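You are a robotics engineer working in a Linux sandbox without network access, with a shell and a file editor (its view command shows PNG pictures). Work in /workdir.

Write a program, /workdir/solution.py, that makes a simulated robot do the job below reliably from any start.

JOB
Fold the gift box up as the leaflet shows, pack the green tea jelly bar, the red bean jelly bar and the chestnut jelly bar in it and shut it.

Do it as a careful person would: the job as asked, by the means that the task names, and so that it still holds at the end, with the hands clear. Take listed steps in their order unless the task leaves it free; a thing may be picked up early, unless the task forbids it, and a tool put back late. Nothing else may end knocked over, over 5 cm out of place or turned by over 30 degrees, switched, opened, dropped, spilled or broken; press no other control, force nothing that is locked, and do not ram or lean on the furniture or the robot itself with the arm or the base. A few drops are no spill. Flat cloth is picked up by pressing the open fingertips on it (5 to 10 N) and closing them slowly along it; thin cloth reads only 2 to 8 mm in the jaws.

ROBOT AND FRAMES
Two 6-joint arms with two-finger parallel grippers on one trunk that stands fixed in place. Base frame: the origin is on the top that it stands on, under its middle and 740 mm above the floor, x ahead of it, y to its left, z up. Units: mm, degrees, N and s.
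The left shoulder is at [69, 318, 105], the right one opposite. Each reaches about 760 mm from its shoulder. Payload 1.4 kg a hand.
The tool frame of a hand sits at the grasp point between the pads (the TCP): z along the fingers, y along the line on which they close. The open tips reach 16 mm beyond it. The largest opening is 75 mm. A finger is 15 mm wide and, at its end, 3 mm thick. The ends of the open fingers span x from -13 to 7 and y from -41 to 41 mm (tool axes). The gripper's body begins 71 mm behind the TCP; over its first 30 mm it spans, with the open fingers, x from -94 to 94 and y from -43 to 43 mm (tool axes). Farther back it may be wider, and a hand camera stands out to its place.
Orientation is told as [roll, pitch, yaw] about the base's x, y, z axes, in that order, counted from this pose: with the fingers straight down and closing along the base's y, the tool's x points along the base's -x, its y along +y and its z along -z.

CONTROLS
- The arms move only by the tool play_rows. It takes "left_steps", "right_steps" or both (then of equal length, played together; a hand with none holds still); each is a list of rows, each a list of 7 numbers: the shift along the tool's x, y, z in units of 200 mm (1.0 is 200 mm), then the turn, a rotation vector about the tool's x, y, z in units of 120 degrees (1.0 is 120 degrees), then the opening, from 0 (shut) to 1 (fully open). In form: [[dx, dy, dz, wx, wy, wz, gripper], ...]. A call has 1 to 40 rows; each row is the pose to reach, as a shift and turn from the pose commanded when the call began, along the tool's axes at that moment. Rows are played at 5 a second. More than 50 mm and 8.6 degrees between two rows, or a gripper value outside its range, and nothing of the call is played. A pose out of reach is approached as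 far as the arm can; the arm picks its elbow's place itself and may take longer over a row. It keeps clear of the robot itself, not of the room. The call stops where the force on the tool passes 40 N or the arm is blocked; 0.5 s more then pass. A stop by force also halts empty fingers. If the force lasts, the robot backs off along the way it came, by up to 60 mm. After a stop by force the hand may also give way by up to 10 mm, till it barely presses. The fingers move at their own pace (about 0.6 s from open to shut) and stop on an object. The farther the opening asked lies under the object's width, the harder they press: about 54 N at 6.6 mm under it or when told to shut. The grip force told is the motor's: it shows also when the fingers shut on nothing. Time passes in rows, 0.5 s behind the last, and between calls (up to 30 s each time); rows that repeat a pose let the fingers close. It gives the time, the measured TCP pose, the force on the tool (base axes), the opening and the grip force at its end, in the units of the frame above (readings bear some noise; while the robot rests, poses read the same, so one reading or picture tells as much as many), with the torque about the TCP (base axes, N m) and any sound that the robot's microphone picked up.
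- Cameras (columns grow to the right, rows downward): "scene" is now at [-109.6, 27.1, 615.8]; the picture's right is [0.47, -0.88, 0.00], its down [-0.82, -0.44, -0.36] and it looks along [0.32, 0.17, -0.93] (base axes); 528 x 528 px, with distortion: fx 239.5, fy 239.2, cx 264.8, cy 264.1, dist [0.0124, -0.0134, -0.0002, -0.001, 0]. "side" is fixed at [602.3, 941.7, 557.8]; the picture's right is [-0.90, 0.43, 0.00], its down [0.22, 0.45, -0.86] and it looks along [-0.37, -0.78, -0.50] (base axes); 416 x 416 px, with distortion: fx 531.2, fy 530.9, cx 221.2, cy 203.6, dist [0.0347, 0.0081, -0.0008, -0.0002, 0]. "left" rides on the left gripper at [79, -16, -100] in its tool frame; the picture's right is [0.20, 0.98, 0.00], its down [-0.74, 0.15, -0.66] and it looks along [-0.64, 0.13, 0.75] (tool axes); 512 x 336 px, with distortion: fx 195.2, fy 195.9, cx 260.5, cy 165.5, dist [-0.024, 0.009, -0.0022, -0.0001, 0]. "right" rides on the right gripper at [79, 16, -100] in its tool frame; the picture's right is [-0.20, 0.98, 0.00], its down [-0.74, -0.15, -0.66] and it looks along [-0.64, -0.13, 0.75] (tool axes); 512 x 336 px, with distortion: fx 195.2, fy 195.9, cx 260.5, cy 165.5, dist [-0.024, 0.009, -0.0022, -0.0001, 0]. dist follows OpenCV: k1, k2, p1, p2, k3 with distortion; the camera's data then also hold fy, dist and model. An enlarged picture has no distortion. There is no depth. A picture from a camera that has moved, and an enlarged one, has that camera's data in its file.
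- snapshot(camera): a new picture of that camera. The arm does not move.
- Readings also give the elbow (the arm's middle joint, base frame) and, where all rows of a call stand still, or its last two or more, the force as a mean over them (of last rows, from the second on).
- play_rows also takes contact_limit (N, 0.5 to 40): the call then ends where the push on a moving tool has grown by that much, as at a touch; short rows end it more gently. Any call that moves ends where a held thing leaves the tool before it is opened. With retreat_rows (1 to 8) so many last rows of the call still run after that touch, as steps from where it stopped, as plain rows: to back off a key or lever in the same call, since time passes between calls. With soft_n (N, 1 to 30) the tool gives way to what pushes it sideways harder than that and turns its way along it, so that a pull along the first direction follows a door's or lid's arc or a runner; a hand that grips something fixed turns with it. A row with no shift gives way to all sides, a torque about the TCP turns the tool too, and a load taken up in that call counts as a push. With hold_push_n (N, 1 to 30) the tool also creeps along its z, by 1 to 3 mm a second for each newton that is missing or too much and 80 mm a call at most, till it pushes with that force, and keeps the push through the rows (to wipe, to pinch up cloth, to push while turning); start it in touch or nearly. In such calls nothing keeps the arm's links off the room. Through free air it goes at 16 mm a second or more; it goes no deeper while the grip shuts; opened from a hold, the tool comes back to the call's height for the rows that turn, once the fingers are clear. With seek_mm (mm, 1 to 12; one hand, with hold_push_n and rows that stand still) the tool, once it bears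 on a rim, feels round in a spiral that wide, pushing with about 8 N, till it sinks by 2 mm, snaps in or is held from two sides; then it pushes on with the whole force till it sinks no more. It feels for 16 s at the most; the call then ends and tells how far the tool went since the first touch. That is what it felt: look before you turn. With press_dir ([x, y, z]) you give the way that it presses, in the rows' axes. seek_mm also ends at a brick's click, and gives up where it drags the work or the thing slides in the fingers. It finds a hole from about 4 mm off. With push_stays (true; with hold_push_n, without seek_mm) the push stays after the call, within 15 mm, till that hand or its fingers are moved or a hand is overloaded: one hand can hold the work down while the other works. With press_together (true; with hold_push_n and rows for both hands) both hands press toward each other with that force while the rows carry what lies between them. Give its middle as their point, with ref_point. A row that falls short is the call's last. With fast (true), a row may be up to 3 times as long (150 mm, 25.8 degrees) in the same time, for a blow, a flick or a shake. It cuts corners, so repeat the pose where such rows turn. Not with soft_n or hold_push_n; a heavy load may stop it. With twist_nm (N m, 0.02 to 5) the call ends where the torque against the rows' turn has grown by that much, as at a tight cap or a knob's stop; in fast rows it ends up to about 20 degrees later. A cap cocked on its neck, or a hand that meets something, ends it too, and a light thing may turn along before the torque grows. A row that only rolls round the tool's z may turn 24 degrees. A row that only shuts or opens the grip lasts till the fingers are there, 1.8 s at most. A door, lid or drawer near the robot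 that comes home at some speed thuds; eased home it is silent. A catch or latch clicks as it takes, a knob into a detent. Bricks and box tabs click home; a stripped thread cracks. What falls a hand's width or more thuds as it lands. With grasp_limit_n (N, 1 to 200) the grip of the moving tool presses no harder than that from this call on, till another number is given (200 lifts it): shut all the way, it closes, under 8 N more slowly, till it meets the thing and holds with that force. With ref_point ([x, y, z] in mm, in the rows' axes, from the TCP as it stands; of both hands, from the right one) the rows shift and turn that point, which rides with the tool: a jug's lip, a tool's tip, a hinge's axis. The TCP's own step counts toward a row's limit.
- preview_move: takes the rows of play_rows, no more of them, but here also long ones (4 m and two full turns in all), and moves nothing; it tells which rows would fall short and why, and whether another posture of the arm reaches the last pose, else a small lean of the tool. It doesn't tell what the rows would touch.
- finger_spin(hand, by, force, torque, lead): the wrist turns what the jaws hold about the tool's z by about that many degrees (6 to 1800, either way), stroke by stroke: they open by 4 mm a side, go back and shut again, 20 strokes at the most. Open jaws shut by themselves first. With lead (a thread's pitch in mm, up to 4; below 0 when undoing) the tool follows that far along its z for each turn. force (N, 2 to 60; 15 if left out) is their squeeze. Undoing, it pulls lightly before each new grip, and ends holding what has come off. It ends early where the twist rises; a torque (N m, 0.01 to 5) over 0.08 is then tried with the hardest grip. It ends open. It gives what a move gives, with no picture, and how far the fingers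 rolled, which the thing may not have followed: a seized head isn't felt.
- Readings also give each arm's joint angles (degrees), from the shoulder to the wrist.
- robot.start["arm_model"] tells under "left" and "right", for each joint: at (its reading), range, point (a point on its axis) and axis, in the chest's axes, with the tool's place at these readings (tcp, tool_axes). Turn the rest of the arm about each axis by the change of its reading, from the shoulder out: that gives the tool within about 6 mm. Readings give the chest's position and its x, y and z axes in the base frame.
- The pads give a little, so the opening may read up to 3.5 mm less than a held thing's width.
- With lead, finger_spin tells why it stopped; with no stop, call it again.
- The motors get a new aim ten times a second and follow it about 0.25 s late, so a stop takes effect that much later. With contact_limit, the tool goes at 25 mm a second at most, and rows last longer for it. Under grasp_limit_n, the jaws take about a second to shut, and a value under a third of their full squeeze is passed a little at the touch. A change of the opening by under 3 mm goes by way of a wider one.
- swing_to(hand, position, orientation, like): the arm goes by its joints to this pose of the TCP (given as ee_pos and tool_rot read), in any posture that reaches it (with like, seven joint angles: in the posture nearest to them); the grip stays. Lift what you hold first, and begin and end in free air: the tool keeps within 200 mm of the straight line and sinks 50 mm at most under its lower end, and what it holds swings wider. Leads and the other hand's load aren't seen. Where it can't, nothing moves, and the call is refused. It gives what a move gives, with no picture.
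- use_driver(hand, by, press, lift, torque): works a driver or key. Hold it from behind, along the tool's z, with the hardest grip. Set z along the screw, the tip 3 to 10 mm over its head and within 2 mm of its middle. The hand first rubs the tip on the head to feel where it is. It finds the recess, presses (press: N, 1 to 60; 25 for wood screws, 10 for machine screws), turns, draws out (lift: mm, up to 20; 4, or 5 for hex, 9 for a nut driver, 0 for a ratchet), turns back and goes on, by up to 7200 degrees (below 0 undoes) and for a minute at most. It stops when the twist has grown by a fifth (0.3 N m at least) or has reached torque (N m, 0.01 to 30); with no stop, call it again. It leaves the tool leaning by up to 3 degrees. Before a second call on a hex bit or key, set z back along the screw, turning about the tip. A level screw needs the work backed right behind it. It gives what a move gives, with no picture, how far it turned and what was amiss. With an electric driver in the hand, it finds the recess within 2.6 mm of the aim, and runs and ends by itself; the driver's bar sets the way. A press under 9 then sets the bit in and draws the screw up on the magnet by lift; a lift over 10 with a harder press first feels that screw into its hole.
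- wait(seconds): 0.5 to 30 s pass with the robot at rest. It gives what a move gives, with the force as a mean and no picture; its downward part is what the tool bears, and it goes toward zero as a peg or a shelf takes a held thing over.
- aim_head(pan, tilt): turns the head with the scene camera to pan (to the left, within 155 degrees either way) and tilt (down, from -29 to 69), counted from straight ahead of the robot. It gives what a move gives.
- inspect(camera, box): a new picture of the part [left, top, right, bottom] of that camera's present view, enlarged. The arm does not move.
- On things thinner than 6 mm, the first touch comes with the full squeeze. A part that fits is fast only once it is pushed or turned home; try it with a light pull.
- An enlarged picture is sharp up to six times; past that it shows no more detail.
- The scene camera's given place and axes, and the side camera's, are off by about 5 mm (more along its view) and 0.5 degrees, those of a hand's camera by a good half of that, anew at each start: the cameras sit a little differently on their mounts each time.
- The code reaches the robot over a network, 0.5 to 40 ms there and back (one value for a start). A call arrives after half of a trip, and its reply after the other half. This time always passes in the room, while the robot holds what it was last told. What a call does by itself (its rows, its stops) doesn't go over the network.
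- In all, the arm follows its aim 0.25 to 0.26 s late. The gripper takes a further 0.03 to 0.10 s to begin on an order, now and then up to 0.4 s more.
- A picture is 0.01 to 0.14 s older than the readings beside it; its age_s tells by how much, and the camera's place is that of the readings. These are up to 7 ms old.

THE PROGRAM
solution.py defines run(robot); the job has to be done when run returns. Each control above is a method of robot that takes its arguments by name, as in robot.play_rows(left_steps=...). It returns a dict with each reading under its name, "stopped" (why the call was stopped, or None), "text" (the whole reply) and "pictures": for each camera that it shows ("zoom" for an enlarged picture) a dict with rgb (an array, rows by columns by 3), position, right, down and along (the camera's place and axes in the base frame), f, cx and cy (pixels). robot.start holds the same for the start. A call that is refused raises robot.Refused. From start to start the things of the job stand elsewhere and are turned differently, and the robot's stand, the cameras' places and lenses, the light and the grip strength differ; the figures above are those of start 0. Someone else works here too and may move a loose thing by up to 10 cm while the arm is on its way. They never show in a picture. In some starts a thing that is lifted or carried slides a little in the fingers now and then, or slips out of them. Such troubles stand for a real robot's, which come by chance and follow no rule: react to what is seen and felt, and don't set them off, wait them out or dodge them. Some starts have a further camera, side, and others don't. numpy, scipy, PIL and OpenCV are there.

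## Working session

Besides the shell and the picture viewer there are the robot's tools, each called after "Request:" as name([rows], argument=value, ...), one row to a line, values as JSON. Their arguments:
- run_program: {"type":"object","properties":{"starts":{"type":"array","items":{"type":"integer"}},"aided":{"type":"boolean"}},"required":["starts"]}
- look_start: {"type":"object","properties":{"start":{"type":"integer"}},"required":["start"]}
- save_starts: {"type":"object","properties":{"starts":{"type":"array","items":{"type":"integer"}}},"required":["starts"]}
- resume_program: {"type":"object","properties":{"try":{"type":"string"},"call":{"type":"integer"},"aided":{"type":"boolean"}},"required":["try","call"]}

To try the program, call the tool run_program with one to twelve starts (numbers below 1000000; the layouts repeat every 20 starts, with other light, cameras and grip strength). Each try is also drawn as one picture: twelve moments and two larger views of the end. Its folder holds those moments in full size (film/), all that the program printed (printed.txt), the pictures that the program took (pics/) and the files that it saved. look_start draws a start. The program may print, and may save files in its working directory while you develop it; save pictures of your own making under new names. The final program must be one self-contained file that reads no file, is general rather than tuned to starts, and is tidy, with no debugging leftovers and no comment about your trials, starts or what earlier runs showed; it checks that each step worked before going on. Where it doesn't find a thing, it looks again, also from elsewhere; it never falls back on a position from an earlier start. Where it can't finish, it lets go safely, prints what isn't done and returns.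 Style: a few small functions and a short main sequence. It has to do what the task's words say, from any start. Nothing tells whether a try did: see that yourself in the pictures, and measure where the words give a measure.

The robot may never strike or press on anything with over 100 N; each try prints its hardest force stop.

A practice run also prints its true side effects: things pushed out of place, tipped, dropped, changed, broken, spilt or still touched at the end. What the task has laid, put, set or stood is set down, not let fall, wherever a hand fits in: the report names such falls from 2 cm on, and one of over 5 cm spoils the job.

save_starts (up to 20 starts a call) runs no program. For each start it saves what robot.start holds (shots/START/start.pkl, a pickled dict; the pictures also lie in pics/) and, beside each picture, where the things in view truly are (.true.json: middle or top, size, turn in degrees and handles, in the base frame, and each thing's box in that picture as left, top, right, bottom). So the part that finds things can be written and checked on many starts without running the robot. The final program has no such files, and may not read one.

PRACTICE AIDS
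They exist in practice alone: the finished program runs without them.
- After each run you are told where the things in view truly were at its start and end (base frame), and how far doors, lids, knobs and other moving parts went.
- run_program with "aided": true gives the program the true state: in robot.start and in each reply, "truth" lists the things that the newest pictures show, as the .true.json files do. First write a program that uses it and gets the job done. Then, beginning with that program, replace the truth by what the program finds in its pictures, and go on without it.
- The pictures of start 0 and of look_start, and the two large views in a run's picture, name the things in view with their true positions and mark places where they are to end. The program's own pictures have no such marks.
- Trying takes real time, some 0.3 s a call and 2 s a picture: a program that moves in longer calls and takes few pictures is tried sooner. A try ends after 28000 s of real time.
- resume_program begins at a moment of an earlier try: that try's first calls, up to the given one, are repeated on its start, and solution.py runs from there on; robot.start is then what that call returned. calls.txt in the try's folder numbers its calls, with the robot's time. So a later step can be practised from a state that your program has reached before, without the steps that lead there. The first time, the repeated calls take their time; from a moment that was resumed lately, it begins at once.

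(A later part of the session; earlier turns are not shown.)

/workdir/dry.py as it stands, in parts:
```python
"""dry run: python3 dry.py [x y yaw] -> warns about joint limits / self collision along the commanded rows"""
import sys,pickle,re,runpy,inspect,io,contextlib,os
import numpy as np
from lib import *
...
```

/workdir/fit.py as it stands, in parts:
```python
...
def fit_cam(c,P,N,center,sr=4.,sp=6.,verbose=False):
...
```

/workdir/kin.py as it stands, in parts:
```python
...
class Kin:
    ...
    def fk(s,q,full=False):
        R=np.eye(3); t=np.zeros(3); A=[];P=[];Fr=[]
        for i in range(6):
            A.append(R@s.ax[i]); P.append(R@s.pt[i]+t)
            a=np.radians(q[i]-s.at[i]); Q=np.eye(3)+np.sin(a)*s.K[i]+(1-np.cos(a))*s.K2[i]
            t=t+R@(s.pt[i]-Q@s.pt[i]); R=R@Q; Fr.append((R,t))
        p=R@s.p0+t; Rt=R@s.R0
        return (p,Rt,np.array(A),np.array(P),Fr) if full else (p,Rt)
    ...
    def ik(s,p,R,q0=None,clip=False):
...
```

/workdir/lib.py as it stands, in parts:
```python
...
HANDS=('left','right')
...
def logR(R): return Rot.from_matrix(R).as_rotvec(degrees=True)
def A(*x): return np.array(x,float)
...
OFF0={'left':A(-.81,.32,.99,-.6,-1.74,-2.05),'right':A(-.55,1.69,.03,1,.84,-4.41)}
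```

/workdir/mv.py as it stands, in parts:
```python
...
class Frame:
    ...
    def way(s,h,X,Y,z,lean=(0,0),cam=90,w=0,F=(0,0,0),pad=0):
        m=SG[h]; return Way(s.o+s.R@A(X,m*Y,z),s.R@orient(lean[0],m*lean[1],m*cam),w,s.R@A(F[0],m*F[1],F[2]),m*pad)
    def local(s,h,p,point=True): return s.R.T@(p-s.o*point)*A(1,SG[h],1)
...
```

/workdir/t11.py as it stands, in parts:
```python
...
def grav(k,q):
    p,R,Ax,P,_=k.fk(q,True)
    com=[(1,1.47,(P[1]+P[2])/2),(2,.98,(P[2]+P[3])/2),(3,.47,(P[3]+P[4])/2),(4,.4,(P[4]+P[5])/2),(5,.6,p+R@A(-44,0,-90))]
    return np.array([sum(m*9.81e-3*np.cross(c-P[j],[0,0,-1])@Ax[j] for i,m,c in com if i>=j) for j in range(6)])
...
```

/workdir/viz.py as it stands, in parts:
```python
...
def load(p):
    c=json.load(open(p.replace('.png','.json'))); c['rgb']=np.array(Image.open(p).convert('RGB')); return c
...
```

View /workdir/tmp/a.png

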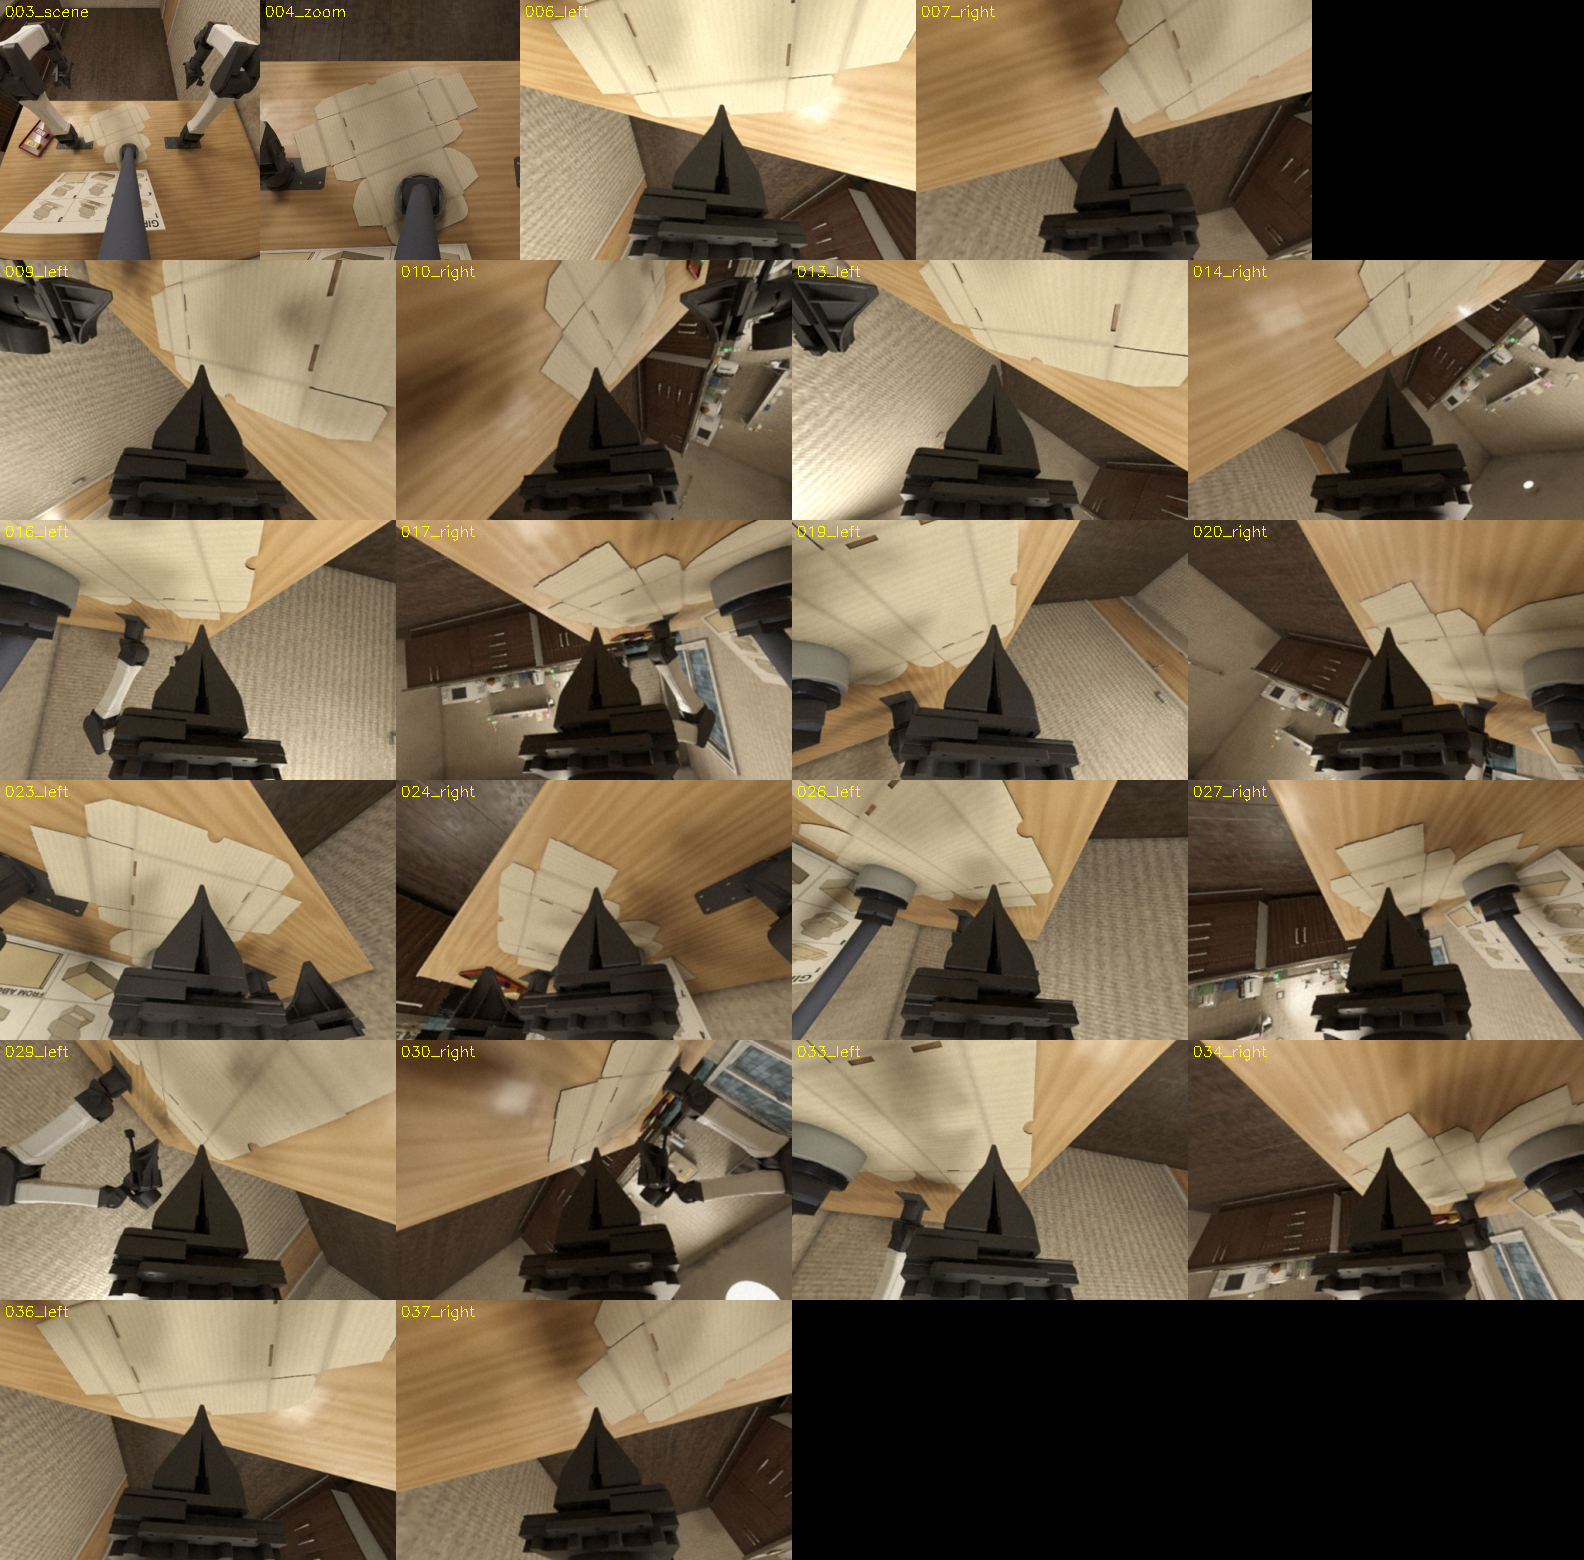

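```bash
cd /workdir; cat > t12.py <<'E'
import pickle,glob; from fit import *; from kin import Kin
from multiprocessing import Pool
def one(f):
    st,t,D,T=pickle.load(open(f,'rb')); Rb=rv([0,0,t['yaw']-90]); o=A(*t['centre'][:2],0); P=FP@Rb.T+o; N=FN@Rb.T; out=[]
    for d in D:
        if d[0] in HANDS:
            h,c,q,qc,F=d; p,R=Kin(st,h).fk(q); x,c2,H,n,med,_=fit_cam(c,P,N,p); out.append((h,{k:v for k,v in c.items() if k!='rgb'},(p,R,q),x,H,n,med))
    return f,st,t,T,out
if __name__=='__main__':
    res=Pool(2).map(one,sorted(glob.glob('runs/060_start*/cal.pkl'))); pickle.dump(res,open('fit60.pkl','wb'))
    for f,st,t,T,out in res:
        print(f)
        for h in HANDS:
            for o in out:
                if o[0]==h: print(h[0],o[3],o[5],round(o[6],2),np.sqrt(np.diag(np.linalg.inv(o[4]))).round(1))
E
time python3 t12.py | head -44
```

```text
runs/060_start1/cal.pkl
l [-0.6 -2.6 -0.5  5.2 -5.8 -5.7] 222 0.2 [0.1 0.2 0.1 0.4 0.3 0.2]
l [ 0.1 -3.1 -0.3  4.2 -6.6 -4. ] 175 0.23 [0.1 0.2 0.1 0.5 0.3 0.3]
l [-0.1 -2.8 -0.2  4.9 -7.7  3. ] 173 0.23 [0.1 0.2 0.2 0.7 0.5 0.5]
l [ -0.2  -3.   -0.3  -1.6 -12.2   3.1] 202 0.01 [0.2 0.1 0.3 1.1 0.9 0.9]
l [ -0.7  -1.8  -0.5  -2.9 -16.   -0.5] 187 0.24 [0.2 0.2 0.2 1.1 0.3 0.6]
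l [ -0.8  -2.2  -0.8  -9.  -13.3  -3.8] 284 0.24 [0.1 0.1 0.1 0.2 0.3 0.2]
l [ -0.5  -2.9  -0.7  -4.2 -13.7  -0.6] 211 0.03 [0.1 0.1 0.1 0.3 0.4 0.5]
l [ 0.1 -3.4 -0.2  0.4 -9.2 -0.4] 166 0.01 [0.2 0.2 0.3 1.5 1.  0.8]
l [ -1.   -2.2  -0.5   0.5 -11.1  -2.2] 166 0.24 [0.3 0.2 0.2 1.1 0.5 1. ]
l [-0.6 -2.6 -0.8  4.3 -6.7 -5.6] 223 0.23 [0.1 0.2 0.1 0.4 0.3 0.2]
r [-2.7  0.5  0.8  3.9 -5.  -4.8] 149 0.24 [0.2 0.4 0.2 0.7 0.4 0.7]
r [-1.9  1.1  0.6  2.8 -0.2 -5.5] 180 0.23 [0.1 0.3 0.1 0.4 0.3 0.7]
r [ -2.9   0.5   0.1   4.8  -4.3 -11.2] 156 0.25 [0.2 0.3 0.2 0.4 0.4 0.8]
r [-2.6  0.8  0.4  2.2 -5.7 -8.1] 244 0.25 [0.1 0.1 0.1 0.3 0.4 0.3]
r [-3.8 -0.6  0.6  7.3 -9.2 -6.9] 219 0.24 [0.1 0.1 0.1 0.4 0.3 0.5]
r [-3.2  0.   1.3  5.3 -7.7 -4.1] 266 0.23 [0.1 0.2 0.1 0.4 0.3 0.7]
r [-2.5  0.8  1.4  1.6 -5.8 -4.5] 251 0.23 [0.1 0.1 0.1 0.3 0.4 0.5]
r [-1.7  1.   1.   0.8 -1.4 -3.1] 155 0.23 [0.1 0.2 0.1 0.5 0.8 0.6]
r [-3.1  0.5  1.   2.8 -7.9 -4.9] 218 0.24 [0.1 0.1 0.1 0.4 0.4 0.5]
r [-2.5  0.6  0.9  4.1 -4.5 -4.8] 165 0.23 [0.2 0.4 0.1 0.7 0.4 0.7]
runs/060_start2/cal.pkl
l [ 0.7 -1.7  0.   3.6  1.5 -5. ] 187 0.24 [0.1 0.2 0.1 0.5 0.5 0.3]
l [ 1.2 -0.7  0.4  2.  -2.  -5.6] 200 0.24 [0.1 0.2 0.1 0.5 0.3 0.3]
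l [ 0.4 -1.   0.4  4.6 -1.2 -1.5] 190 0.25 [0.1 0.2 0.1 0.7 0.4 0.4]
l [ 0.4 -0.7  0.3  1.1 -4.2 -1.2] 203 0.22 [0.2 0.1 0.1 0.6 0.8 0.9]
l [-0.2 -1.  -0.1  2.  -4.9 -1.5] 190 0.23 [0.1 0.2 0.1 0.5 0.3 0.5]
l [ 0.4 -0.9 -0.2 -3.4 -5.3 -3.2] 329 0.24 [0.1 0.1 0.1 0.2 0.4 0.3]
l [ 0.6 -0.9 -0.4 -1.2 -5.8 -1.3] 270 0.24 [0.1 0.1 0.1 0.2 0.3 0.4]
l [ 0.8 -0.7 -0.   1.8 -3.8 -2.7] 173 0.02 [0.2 0.1 0.2 0.7 0.9 0.9]
l [ 0.3 -0.8  0.3  1.6 -4.3 -2.1] 176 0.19 [0.1 0.1 0.1 0.2 0.2 0.5]
l [ 0.6 -1.6 -0.2  3.1  0.3 -5. ] 190 0.25 [0.1 0.2 0.1 0.5 0.5 0.3]
r [-0.9  1.1 -0.2 -1.5 -4.5 -0.9] 146 0.22 [0.2 0.4 0.2 0.8 0.5 1.1]
r [ 0.1  0.9 -0.1 -1.  -1.7 -2.1] 193 0.24 [0.1 0.3 0.2 0.5 0.4 0.9]
r [-0.7  0.9  0.  -0.4 -4.6 -8.1] 164 0.24 [0.2 0.2 0.2 0.7 0.5 0.8]
r [-0.5  1.7  0.3 -0.8 -5.1 -3.9] 257 0.22 [0.1 0.1 0.1 0.3 0.5 0.4]
r [-1.9  1.3  0.5  2.6 -8.4 -5.2] 221 0.25 [0.1 0.1 0.1 0.5 0.4 0.6]
r [-1.7  1.7  0.3  1.4 -5.7 -2.2] 310 0.24 [0.1 0.1 0.1 0.3 0.3 0.5]
r [-0.7  1.8  0.4 -0.3 -4.5 -1.2] 280 0.24 [0.1 0.1 0.1 0.3 0.3 0.3]
r [ 0.3  1.3 -0.  -0.5 -3.   0.3] 206 0.23 [0.1 0.2 0.1 0.4 1.  0.8]
r [-0.9  1.7  0.1  0.2 -7.2 -1.9] 221 0.23 [0.1 0.1 0.1 0.3 0.4 0.4]
r [-0.8  0.9  0.1 -2.3 -3.9 -1.2] 152 0.22 [0.2 0.4 0.2 0.8 0.5 1.1]
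runs/060_start5/cal.pkl
l [-1.8 -3.8  0.4  4.3 -8.4 -5.2] 183 0.22 [0.1 0.3 0.1 0.6 0.5 0.2]
real	0m13.846s
user	0m26.821s
sys	0m0.210s
```

```bash
cd /workdir; cat > t13.py <<'E'
import pickle; from fit import *; from kin import Kin; from t11 import grav
np.set_printoptions(precision=2,suppress=True,linewidth=220)
res=pickle.load(open('fit60.pkl','rb'))
TIP=A(-3,0,16)
def cols(k,c,p,R,q,terms,dq=None):
    _,_,Jm=k.jac(q); Jq=np.vstack([Jm[3:],np.radians(Jm[:3])]); t=grav(k,q); C=[];pr=[]
    for n in terms:
        if n=='off': C+=list(Jq.T); pr+=[2]*6
        if n=='cam':
            for a in R.T: C.append(np.r_[a,np.radians(np.cross(a,p-c['position']))]*(c is not None) if c else np.zeros(6)); pr.append(.4)
            for a in R.T: C.append(np.r_[0,0,0,a] if c else np.zeros(6)); pr.append(2.5)
        if n=='sag': C+=list((Jq*t).T[1:5]); pr+=[.3,.3,2,2]
        if n=='lash': C+=list((Jq*np.tanh(t/.05)).T[1:5]); pr+=[.5]*4
        if n=='dir': C+=list((Jq*np.sign(dq)).T); pr+=[.5]*6
        if n=='base':
            for a in np.eye(3): C.append(np.r_[0,0,0,a]); pr.append(2)
        if n=='gain': C+=list((Jq*(q-[40,-10,130,50,60,0])/57).T); pr+=[1]*6
    return np.array(C).T,np.array(pr)
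for terms in (['off','cam'],['off','cam','sag'],['off','cam','sag','lash'],['off','cam','sag','dir'],['off','cam','sag','base'],['off','cam','sag','gain']):
  print(terms); RR=[]
  for f,st,t,T,out in res:
    for h in HANDS:
        k=Kin(st,h); O=[o for o in out if o[0]==h]
        Ds=[(*cols(k,o[1],*o[2],terms,o[2][2]-O[i-1][2][2]),o[3],np.linalg.inv(np.linalg.inv(o[4])+np.diag([.05]*3+[.3]*3)**2)) for i,o in enumerate(O)]
        Hh=sum(M.T@W@M for M,_,_,W in Ds)+np.diag(1/Ds[0][1]**2); th=np.linalg.solve(Hh,sum(M.T@W@x for M,_,x,W in Ds))
        r=np.array([x-M@th for M,_,x,_ in Ds]); RR.append(r); zs=[]
        for hh,lean,cam,q,qc,F in T:
            if hh==h:
                p,R=k.fk(q); x=cols(k,None,p,R,q,terms,np.ones(6))[0]@th; zs.append((p+x[3:]+rv(x[:3])@R@TIP)[2])
        if len(terms)<4: print('  ',f[-14:-8],h[0],th[:6],th[6:12],th[12:],'z',np.array(zs))
  print('   rms',np.sqrt((np.vstack(RR)**2).mean(0)))
for f,st,t,T,out in res[:2]:
    for hh,lean,cam,q,qc,F in T: k=Kin(st,hh); print(hh[0],lean,cam,q-qc,F,k.fk(q)[0]-k.fk(qc)[0])
E
python3 t13.py
```

```text
['off', 'cam']
   start1 l [ 0.99 -1.29  1.3  -2.27  0.4   0.2 ] [-0.41  0.07  0.14 -7.45 -1.04  4.79] [] z [3.77 3.58 5.98]
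   start1 r [-0.96  1.57 -1.16  2.13  1.35 -1.96] [-0.27  0.31 -0.22 -0.16  1.2   3.82] [] z [0.72 2.87 6.7 ]
   start2 l [ 0.53 -0.35  0.65 -0.73  0.91  0.25] [-0.11 -0.19 -0.04 -4.32  1.11  2.91] [] z [1.51 1.68 5.15]
   start2 r [-1.    0.81 -0.55  1.76 -0.28 -1.11] [-0.46 -0.14 -0.02  1.36 -0.78  1.1 ] [] z [2.04 4.05 6.58]
   start5 l [ 1.92 -2.25  2.49 -4.56  0.35  2.02] [-0.66  0.25 -0.05 -8.59  0.71  1.3 ] [] z [1.64 2.67 2.03]
   start5 r [ 0.87 -0.32  1.   -1.49  2.19  2.  ] [-0.14 -0.11  0.07 -5.06 -0.95  3.38] [] z [2.06 4.83 6.17]
   start9 l [-0.05 -1.22  1.83 -1.86 -0.98 -0.39] [-0.66  0.25  0.   -0.82 -0.27 -3.28] [] z [0.6  1.16 2.59]
   start9 r [ 2.02 -1.67  2.64 -4.75 -0.33  1.15] [ 0.53  0.41 -0.09 -4.21  2.12 -2.92] [] z [4.62 5.39 5.73]
   rms [0.37 0.59 0.41 1.91 1.44 1.46]
['off', 'cam', 'sag']
   start1 l [ 0.94 -1.78  0.72 -2.07  0.3   0.13] [-0.36  0.05  0.12 -7.42 -0.85  6.11] [0.1  0.08 0.33 0.74] z [3.86 4.08 6.68]
   start1 r [-0.5   2.49 -2.41  2.05  2.09 -1.67] [-0.48 -0.11 -0.19  1.26  1.14  4.22] [-0.21  0.19  0.24 -1.01] z [10.91  7.63 13.8 ]
   start2 l [ 0.49 -0.41  0.9  -0.61  0.87  0.21] [-0.07 -0.21 -0.04 -4.28  1.2   3.78] [-0.   -0.08  0.28  0.39] z [2.3  1.59 5.53]
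   start2 r [-0.76  1.01 -2.38  1.79  0.05 -0.93] [-0.6  -0.37  0.01  2.05 -0.95  1.73] [-0.06  0.33  0.01 -0.17] z [5.38 6.98 9.18]
   start5 l [ 1.56 -4.28  2.17 -3.98 -0.15  1.74] [-0.57  0.29 -0.04 -8.62  1.42  5.74] [ 0.41 -0.04  1.39  2.42] z [1.73 4.17 4.64]
   start5 r [ 0.95 -0.48 -0.06 -1.43  2.28  2.05] [-0.21 -0.18  0.09 -4.85 -1.11  3.92] [0.03 0.19 0.11 0.16] z [1.44 5.32 5.98]
   start9 l [-0.15 -2.03  1.29 -1.67 -1.14 -0.47] [-0.6   0.22 -0.   -0.81  0.08 -1.45] [0.17 0.06 0.63 1.04] z [1.16 2.17 4.05]
   start9 r [ 1.65 -2.24  3.09 -4.49 -0.88  0.94] [ 0.59  0.65 -0.11 -5.12  2.29 -1.8 ] [ 0.09 -0.08 -0.15  1.24] z [1.53 4.49 3.09]
   rms [0.41 0.6  0.4  1.81 1.55 1.08]
['off', 'cam', 'sag', 'lash']
   rms [0.41 0.6  0.41 1.79 1.55 1.09]
['off', 'cam', 'sag', 'dir']
   rms [0.41 0.57 0.43 1.75 1.59 1.16]
['off', 'cam', 'sag', 'base']
   rms [0.16 0.42 0.22 0.78 1.02 0.71]
['off', 'cam', 'sag', 'gain']
   rms [0.32 0.51 0.32 1.54 1.31 0.9 ]
l (0, 0) 90 [-0.05 -1.71 -1.66  3.   -0.35  0.35] [-0.4 -2.1 12.7] [-0.8 -0.6 15.3]
l (0, 50) 180 [ 0.2  -0.97 -1.14 -0.42 -2.07  0.64] [0.  2.7 6.6] [ 5.1  -7.36 13.12]
l (-25, 20) 90 [-0.12 -1.68 -1.26  0.31  0.53 -0.27] [-1.7  1.1  5.7] [ 5.8  -7.52 14.13]
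r (0, 0) 90 [-0.08 -1.27 -1.92  2.77 -0.29  0.22] [ 1.1  3.6 10.3] [-0.4  0.2 17.3]
r (0, 50) 180 [-0.04 -1.62 -1.73 -1.79 -2.39  0.17] [0.3 1.1 5.5] [ 6.6  13.86 26.22]
r (-25, 20) 90 [ 0.21 -2.49 -1.38  1.22  1.7  -0.03] [-1.7 -1.8  8.5] [ 4.8   5.82 23.53]
l (0, 0) 90 [-0.3  -1.75 -1.51  2.92 -0.42  0.2 ] [-0.3 -0.7 12.1] [-0.1  0.3 14.3]
l (0, 50) 180 [-0.04 -0.83 -1.12 -0.92 -3.25  0.85] [0.1 0.2 5.6] [ 4.9  -8.46 15.21]
l (-25, 20) 90 [ 0.17 -1.97 -1.49  0.53  1.47 -0.18] [-2.2  2.   8. ] [ 6.4  -8.22 16.43]
r (0, 0) 90 [ 0.01 -1.18 -1.92  2.43 -0.24  0.21] [0.1 2.1 8.8] [-0.4  1.6 16.4]
r (0, 50) 180 [ 0.11 -1.47 -1.09 -2.31 -1.42  0.4 ] [-1.   0.2  3.9] [ 5.2  12.76 22.12]
r (-25, 20) 90 [ 0.23 -2.28 -1.68  1.52  1.37 -0.31] [-3.2 -1.9  9.9] [ 3.7   6.82 23.03]
```

```bash
cd /workdir; python3 - <<'E'
import re
s=open('t13.py').read()
s=s.replace("        if n=='gain'","""        if n=='brot':
            for a in np.eye(3): C.append(np.r_[a,np.radians(np.cross(a,p-k.pt[0]))]); pr.append(1.5)
        if n=='yaw': a=A(0,0,1); C.append(np.r_[a,np.radians(np.cross(a,p-A(190,90,0)))]); pr.append(.3)
        if n=='link':
            P=k.fk(q,True)[3]
            for i in (1,2,3): v=P[i+1]-P[i]; C.append(np.r_[0,0,0,v/np.linalg.norm(v)]); pr.append(2)
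        if n=='gain'""")
s=s.replace("for terms in (['off','cam'],['off','cam','sag'],['off','cam','sag','lash'],['off','cam','sag','dir'],['off','cam','sag','base'],['off','cam','sag','gain']):","import sys\nfor terms in [a.split(',') for a in sys.argv[1:]]:")
s=s.replace("if len(terms)<4:","if terms[-1]=='v':")
s=s[:s.index("for f,st,t,T,out in res[:2]")]
open('t13.py','w').write(s)
E
python3 t13.py off,cam,base off,cam,brot off,cam,yaw off,cam,link off,cam,base,yaw off,cam,base,brot,v  off,cam,base,brot,sag,v off,cam,base,brot,sag,lash off,cam,base,brot,sag,dir off,cam,base,brot,sag,link off,cam,base,brot,sag,gain
```

```text
['off', 'cam', 'base']
   rms [0.17 0.45 0.22 0.78 1.11 0.76]
['off', 'cam', 'brot']
   rms [0.26 0.46 0.39 1.05 1.22 1.61]
['off', 'cam', 'yaw']
   rms [0.19 0.49 0.22 0.89 1.24 1.12]
['off', 'cam', 'link']
   rms [0.38 0.6  0.41 1.78 1.42 1.05]
['off', 'cam', 'base', 'yaw']
   rms [0.17 0.45 0.22 0.78 1.11 0.77]
['off', 'cam', 'base', 'brot', 'v']
   start1 l [ 0.07 -0.21  0.99 -2.69  0.03 -0.54] [-0.02 -0.15  0.05 -6.27  0.43  4.81] [-6.28 -1.42  1.97  0.57 -0.88 -0.04] z [1.65 3.37 5.4 ]
   start1 r [ 0.2   0.15  1.02  1.68  1.05 -0.77] [-0.14  0.1  -0.14 -0.21  1.63 -1.76] [12.62  2.45 -2.03 -0.26 -0.86  0.11] z [0.81 1.95 3.53]
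   start2 l [ 0.32 -0.18  0.61 -0.79  0.72  0.27] [-0.02 -0.37 -0.07 -3.49  1.62  3.04] [-0.37  0.03  0.55  0.36 -0.38 -0.18] z [0.96 1.84 4.64]
   start2 r [-0.25 -0.26  0.41  1.76 -0.56 -0.49] [-0.41 -0.26  0.02  1.28 -0.64 -1.42] [ 6.48  1.03 -1.97 -0.37 -0.3  -0.14] z [2.04 3.13 4.6 ]
   start5 l [ 0.4  -0.15 -0.16 -3.66  0.33  0.8 ] [-0.05  0.06 -0.14 -7.12  2.85  4.63] [-13.56   0.51  -1.43   0.41  -0.71  -0.23] z [1.21 2.54 5.06]
   start5 r [ 0.28 -0.24  0.68 -1.06  2.18  1.6 ] [-0.39 -0.51  0.15 -3.1  -1.92  3.17] [-2.34  2.63 -0.83 -0.32 -0.45  0.16] z [1.13 2.9  5.02]
   start9 l [-0.27 -0.77  0.99 -1.64 -1.26 -0.64] [-0.33  0.06 -0.04  0.2   1.19 -1.23] [-4.09  1.22  0.36  0.58 -0.3   0.15] z [0.77 2.1  3.81]
   start9 r [ 0.32 -0.59  0.75 -4.16 -0.39 -0.05] [ 0.12  0.08 -0.07 -1.9   0.71  1.28] [-12.35   0.08   0.83  -0.49  -0.23   0.18] z [2.33 3.88 5.32]
   rms [0.15 0.42 0.24 0.7  1.   0.68]
['off', 'cam', 'base', 'brot', 'sag', 'v']
   start1 l [ 0.07 -0.15  1.64 -2.76 -0.07 -0.53] [-0.01 -0.17  0.04 -6.36  0.47  5.67] [-5.52 -1.64  2.47  0.36 -1.16 -0.04  0.03 -0.11  0.41  0.75] z [2.02 3.36 5.55]
   start1 r [ 0.17  0.71 -0.13  1.2   1.31 -0.88] [-0.23  0.04 -0.14  0.01  1.47  0.62] [10.36  1.4   0.87  0.01 -0.79  0.09  0.    0.19  0.41  0.28] z [1.74 3.75 5.44]
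   start2 l [ 0.37  0.46  1.12 -0.74  0.63  0.33] [-0.01 -0.41 -0.08 -3.42  1.74  4.57] [-0.15  0.71  1.03  0.06 -0.75 -0.21 -0.04 -0.14  0.25  0.87] z [2.3  2.1  5.36]
   start2 r [-0.27 -0.06 -0.58  1.34 -0.44 -0.55] [-0.45 -0.29  0.02  1.25 -0.74 -0.37] [ 5.92  1.12  0.27 -0.04 -0.41 -0.15  0.06  0.24  0.17  0.57] z [0.65 4.34 4.41]
   start5 l [ 0.43 -0.75  0.85 -4.13 -0.02  0.86] [-0.11  0.05 -0.13 -7.67  2.93  5.13] [-9.49 -1.92  0.37 -0.27 -1.61 -0.24  0.22  0.02  0.76  2.32] z [0.82 3.66 4.89]
   start5 r [ 0.24 -0.3   0.68 -1.4   2.22  1.49] [-0.42 -0.5   0.15 -3.38 -2.03  3.93] [-2.15  3.32  0.36  0.03 -0.62  0.13  0.08  0.05  0.49  0.66] z [-1.62  1.65  3.45]
   start9 l [-0.29 -0.93  1.36 -1.82 -1.31 -0.67] [-0.32  0.05 -0.04  0.06  1.26 -0.6 ] [-3.51  0.7   1.02  0.39 -0.49  0.17  0.07 -0.04  0.48  0.63] z [1.04 2.46 4.21]
   start9 r [ 0.31 -0.22  1.5  -4.33 -0.49 -0.1 ] [ 0.07  0.08 -0.05 -2.3   0.43  2.64] [-11.17   1.1    1.23   0.28  -0.94   0.18   0.07  -0.1    0.64   1.7 ] z [0.46 1.99 3.77]
   rms [0.13 0.42 0.22 0.69 0.96 0.67]
['off', 'cam', 'base', 'brot', 'sag', 'lash']
   rms [0.14 0.4  0.22 0.67 0.97 0.58]
['off', 'cam', 'base', 'brot', 'sag', 'dir']
   rms [0.14 0.42 0.21 0.68 0.84 0.65]
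['off', 'cam', 'base', 'brot', 'sag', 'link']
   rms [0.13 0.41 0.22 0.69 0.95 0.67]
['off', 'cam', 'base', 'brot', 'sag', 'gain']
   rms [0.12 0.39 0.21 0.69 0.92 0.69]
```

```bash
cd /workdir; sed -i "s/for a in np.eye(3): C.append(np.r_\[0,0,0,a\]); pr.append(2)/for a in np.eye(3): C.append(np.r_[0,0,0,a]); pr.append(12)/; s/pr+=\[2\]\*6/pr+=[.6,.6,.6,3,3,3]/" t13.py; python3 t13.py off,cam,base,v off,cam,base,sag,v off,cam,base,sag,brot off,cam,base,sag,dir,v off,cam,base,sag,lash,v  off,cam,base,sag,link
```

```text
['off', 'cam', 'base', 'v']
   start1 l [-0.61 -0.29  0.63 -2.32  0.61 -1.37] [-0.06  0.11  0.09 -7.22 -0.55  4.4 ] [-10.06  -4.51   1.32] z [2.7  1.94 6.91]
   start1 r [-0.18 -0.45  0.87  2.14  1.44 -1.4 ] [-0.19  0.25 -0.17 -0.82  2.06 -2.29] [11.05  5.28 -3.25] z [3.62 2.49 6.13]
   start2 l [ 0.2  -0.16  0.35 -0.54  0.98 -0.09] [-0.02 -0.21 -0.05 -4.13  1.31  2.79] [-2.   -1.11 -0.48] z [1.38 1.13 5.32]
   start2 r [-0.57 -0.4   0.13  2.23 -0.28 -0.77] [-0.42 -0.14  0.    0.74 -0.35 -1.89] [ 5.87  2.55 -4.12] z [3.87 3.36 6.3 ]
   start5 l [ 0.02 -0.21 -0.47 -3.37  0.73  0.14] [-0.08  0.31 -0.06 -7.96  2.2   4.27] [-16.7   -1.86  -1.95] z [2.01 1.52 6.31]
   start5 r [ 0.11 -0.42  0.37 -0.61  2.45  1.21] [-0.43 -0.35  0.09 -3.71 -1.76  2.85] [-3.64  4.34 -2.59] z [3.12 3.29 6.97]
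   start9 l [-0.78 -0.51  0.46 -1.12 -0.85 -1.1 ] [-0.4   0.22 -0.02 -0.42  0.47 -1.74] [-6.26 -0.54 -1.9 ] z [1.08 0.68 4.58]
   start9 r [ 0.2  -0.36  0.28 -3.73 -0.04 -0.4 ] [ 0.11  0.19 -0.09 -2.33  0.96  1.37] [-14.55   1.43  -1.07] z [3.81 4.08 7.15]
   rms [0.16 0.45 0.21 0.77 1.1  0.81]
['off', 'cam', 'base', 'sag', 'v']
   start1 l [-0.54  0.3  -0.44 -3.1   0.75 -1.31] [ 0.03  0.04  0.08 -6.86 -0.18  6.4 ] [-11.75  -2.88   5.74  -0.02   0.24   0.12   0.01] z [4.49 5.16 9.52]
   start1 r [-0.08 -0.17 -0.26  1.22  1.65 -1.33] [-0.24  0.17 -0.16 -0.56  1.87 -0.83] [ 9.46  3.78  0.49  0.05  0.26  0.42 -0.39] z [0.94 3.06 5.54]
   start2 l [ 0.25  0.3   0.11 -0.8   1.02 -0.05] [ 0.03 -0.26 -0.06 -3.84  1.5   4.59] [-3.01  0.17  1.75 -0.04  0.02  0.17  0.23] z [3.11 2.69 7.02]
   start2 r [-0.59 -0.52 -0.41  1.43 -0.27 -0.8 ] [-0.45 -0.19  0.01  0.8  -0.49 -1.14] [ 5.61  2.39 -0.48  0.07  0.21  0.22  0.24] z [0.94 4.03 4.94]
   start5 l [ 0.   -0.32 -0.85 -4.    0.77  0.12] [-0.04  0.27 -0.08 -7.87  2.37  5.11] [-16.98  -1.81   1.16   0.05   0.16   0.21   0.19] z [2.69 3.61 7.72]
   start5 r [ 0.1  -0.49  0.08 -1.37  2.52  1.18] [-0.47 -0.42  0.1  -3.59 -1.91  3.83] [-4.19  4.    0.61  0.07  0.13  0.44  0.06] z [-0.27  2.78  5.28]
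   start9 l [-0.79 -0.21 -0.08 -1.95 -0.85 -1.11] [-0.31  0.15 -0.03 -0.15  0.88  0.47] [-7.22  0.48  3.11  0.    0.19  0.23  0.52] z [3.33 4.02 7.08]
   start9 r [ 0.12 -0.09  0.07 -4.57 -0.08 -0.52] [ 0.01  0.11 -0.07 -2.12  0.61  3.71] [-15.71   0.43   3.5    0.01   0.1    0.49   0.56] z [3.96 5.7  7.95]
   rms [0.17 0.41 0.21 0.78 1.   0.72]
['off', 'cam', 'base', 'sag', 'brot']
   rms [0.13 0.41 0.21 0.71 0.95 0.64]
['off', 'cam', 'base', 'sag', 'dir', 'v']
   start1 l [-0.39  0.48 -0.29 -2.99  0.78 -1.16] [ 0.08  0.05  0.06 -6.58  0.06  5.34] [-11.5   -2.98   4.35  -0.07   0.18  -0.     0.24  -0.05  -0.06  -0.09   0.     0.12  -0.07] z [5.12 4.48 9.92]
   start1 r [ 0.03 -0.14 -0.21  1.17  1.69 -1.28] [-0.29  0.14 -0.12 -0.23  1.5  -0.9 ] [ 9.48  3.94  0.68  0.05  0.24  0.48 -0.19  0.03 -0.1  -0.11 -0.06  0.07  0.04] z [2.14 4.37 7.17]
   start2 l [ 0.28  0.33  0.01 -0.73  1.02  0.01] [ 0.   -0.31 -0.07 -3.63  1.62  4.2 ] [-2.93  0.08  1.14 -0.05  0.03  0.1   0.09 -0.08 -0.06 -0.07 -0.04 -0.04 -0.12] z [3.17 2.97 7.39]
   start2 r [-0.58 -0.36 -0.36  1.28 -0.24 -0.76] [-0.45 -0.24  0.02  0.92 -0.58 -1.28] [ 5.43  2.27 -0.09  0.05  0.21  0.23  0.2  -0.08 -0.03 -0.05 -0.01 -0.03 -0.04] z [1.88 4.9  5.83]
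   start5 l [ 0.09 -0.07 -0.49 -3.98  0.79  0.2 ] [-0.02  0.25 -0.09 -7.6   2.57  4.5 ] [-16.93  -1.79   0.39  -0.01   0.07   0.17   0.19  -0.05  -0.01  -0.06   0.01   0.03  -0.02] z [2.93 2.85 7.54]
   start5 r [ 0.12 -0.39  0.04 -1.38  2.5   1.21] [-0.49 -0.42  0.1  -3.4  -1.99  3.49] [-4.15  4.11  0.55  0.05  0.14  0.32  0.34 -0.04 -0.02 -0.04 -0.02  0.06 -0.09] z [1.06 3.79 6.39]
   start9 l [-0.73 -0.2  -0.17 -1.87 -0.84 -1.06] [-0.3   0.14 -0.04  0.01  0.94 -0.16] [-7.05  0.32  2.3  -0.01  0.19  0.11  0.58 -0.06 -0.04 -0.04 -0.    0.04 -0.06] z [3.24 3.6  7.11]
   start9 r [-0.03 -0.16 -0.21 -4.33 -0.16 -0.64] [-0.03  0.13 -0.07 -2.14  0.72  3.79] [-16.14   0.52   2.49   0.03   0.11   0.61   0.93  -0.05  -0.     0.01  -0.06   0.07  -0.03] z [2.63 4.45 6.9 ]
   rms [0.18 0.4  0.2  0.76 0.86 0.72]
['off', 'cam', 'base', 'sag', 'lash', 'v']
   start1 l [-0.52  0.27 -0.34 -2.94  0.74 -1.3 ] [ 0.03  0.04  0.07 -6.8  -0.12  6.43] [-11.75  -2.93   5.42  -0.04   0.25   0.15  -0.2    0.1   -0.23  -0.08   0.07] z [4.87 5.23 9.45]
   start1 r [-0.05 -0.25 -0.18  1.4   1.63 -1.32] [-0.23  0.17 -0.15 -0.43  1.82 -1.03] [ 9.71  4.13 -0.5   0.    0.24  0.43 -0.8   0.18 -0.13  0.04  0.14] z [3.26 3.61 6.59]
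   start2 l [ 0.3   0.37 -0.1  -0.81  1.04 -0.01] [ 0.03 -0.29 -0.06 -3.71  1.66  4.95] [-3.1   0.37  2.19 -0.11  0.07  0.23  0.21  0.24 -0.07 -0.02  0.01] z [4.13 3.18 7.2 ]
   start2 r [-0.57 -0.55 -0.34  1.52 -0.27 -0.78] [-0.45 -0.2   0.02  0.93 -0.53 -1.18] [ 5.65  2.5  -1.02  0.04  0.23  0.22  0.03  0.12 -0.23  0.04  0.07] z [2.38 4.43 5.68]
   start5 l [ 0.05 -0.29 -0.69 -3.76  0.78  0.15] [-0.03  0.26 -0.08 -7.75  2.52  5.31] [-17.13  -1.67   0.73   0.01   0.19   0.22  -0.01   0.16  -0.48  -0.11   0.06] z [3.27 3.69 7.69]
   start5 r [ 0.11 -0.49  0.   -1.25  2.52  1.18] [-0.47 -0.43  0.1  -3.48 -1.99  3.91] [-4.25  4.05  0.28  0.04  0.13  0.48 -0.05  0.12  0.   -0.04  0.04] z [1.32 3.22 6.21]
   start9 l [-0.77 -0.23 -0.13 -1.86 -0.85 -1.1 ] [-0.31  0.14 -0.04 -0.11  0.98  0.56] [-7.25  0.52  2.96 -0.02  0.2   0.25  0.44  0.12 -0.09 -0.05  0.03] z [3.6  4.05 6.92]
   start9 r [ 0.03 -0.22  0.24 -4.25 -0.1  -0.61] [ 0.01  0.11 -0.07 -2.07  0.68  3.12] [-15.34   1.44   2.53   0.03   0.04   0.49   0.23  -0.13   0.17  -0.12   0.12] z [3.28 4.55 7.19]
   rms [0.18 0.4  0.21 0.76 1.01 0.65]
['off', 'cam', 'base', 'sag', 'link']
   rms [0.16 0.42 0.21 0.79 0.99 0.7 ]
```

```bash
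cd /workdir; cat > t14.py <<'E'
import sys; sys.argv=sys.argv[:1]
from t13 import *
from mv import Frame,L,R as RR_
st,_=pickle.load(open('cal0.pkl','rb')); out=pickle.load(open('fit0.pkl','rb')); terms=['off','cam','base']
for h in HANDS:
    k=Kin(st,h); O=[o for o in out if o[0]==h]
    Ds=[(*cols(k,o[1],*o[2],terms),o[3],np.linalg.inv(np.linalg.inv(o[4])+np.diag([.05]*3+[.3]*3)**2)) for i,o in enumerate(O)]
    Hh=sum(M.T@W@M for M,_,_,W in Ds)+np.diag(1/Ds[0][1]**2); th=np.linalg.solve(Hh,sum(M.T@W@x for M,_,x,W in Ds))
    r=np.array([x-M@th for M,_,x,_ in Ds]); print(h,len(O),th,np.sqrt((r**2).mean(0)))
    B=Frame(265,-30,0)
    for P in ((-57,60,22,(0,25),90),(0,188,7,(0,54),180),(-10,93,11,(-24,2),180),(-10,92,50,(-5,0),90),(58,135,14,(-6,50),182),(60,90,90,(-3,55),90),(60,15,190,(0,38),90),(200,68,0,(0,60),180)):
        w=B.way(h,*P); q,e=k.ik(w.p-w.R@w.t,w.R,A(30,20,110,50,60,0)); qr=q-OFF0[h]; p,Rm=k.fk(qr+th[:6]); print(P,B.local(h,p+th[12:]+Rm@TIP)-B.local(h,w.p),logR(Rm@w.R.T))
E
python3 t14.py
```

```text
left 20 [-0.5  0.3  1.5 -1.  -1.8 -1.8 -0.5 -0.2 -0.  -6.5  1.9  0.9  2.3  0.8  2.4] [0.4 0.4 0.2 1.5 1.  0.7]
(-57, 60, 22, (0, 25), 90) [-0.2  0.9  0.6] [ 0.   0.2 -0.1]
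(0, 188, 7, (0, 54), 180) [-0.3 -0.6  1.5] [-0.1  0.2 -0.2]
(-10, 93, 11, (-24, 2), 180) [0.1 0.5 0.6] [-0.1  0.1 -0.1]
(-10, 92, 50, (-5, 0), 90) [0.1 0.4 0.5] [-0.   0.1 -0.1]
(58, 135, 14, (-6, 50), 182) [-0.5 -0.6  1.3] [-0.1  0.2 -0.2]
(60, 90, 90, (-3, 55), 90) [-0.3 -0.3  0.6] [-0.1  0.3 -0.2]
(60, 15, 190, (0, 38), 90) [ 0.2 -0.7  0.6] [-0.   0.2 -0.2]
(200, 68, 0, (0, 60), 180) [-0.5 -1.2  1.3] [-0.1  0.3 -0.2]
right 20 [-0.3  1.2 -0.3  1.8  0.7 -4.3 -0.3 -0.3 -0.  -3.3 -1.3 -0.7  2.8  0.8 -5.3] [0.4 0.4 0.3 1.5 1.5 1.4]
(-57, 60, 22, (0, 25), 90) [ 1.  -1.1 -2.3] [0.1 0.1 0.1]
(0, 188, 7, (0, 54), 180) [ 3.  -1.8 -1.8] [0.1 0.1 0.1]
(-10, 93, 11, (-24, 2), 180) [ 1.4 -1.5 -2.4] [0.1 0.1 0.1]
(-10, 92, 50, (-5, 0), 90) [ 0.9 -0.9 -1.8] [0.1 0.1 0.1]
(58, 135, 14, (-6, 50), 182) [ 2.3 -2.2 -1.6] [0.1 0.1 0.2]
(60, 90, 90, (-3, 55), 90) [ 0.7 -1.9 -1.8] [0.1 0.1 0.2]
(60, 15, 190, (0, 38), 90) [-1.  -0.5 -1.5] [0.1 0.1 0.2]
(200, 68, 0, (0, 60), 180) [ 2.1 -2.7 -0.2] [0.1 0.1 0.2]
```

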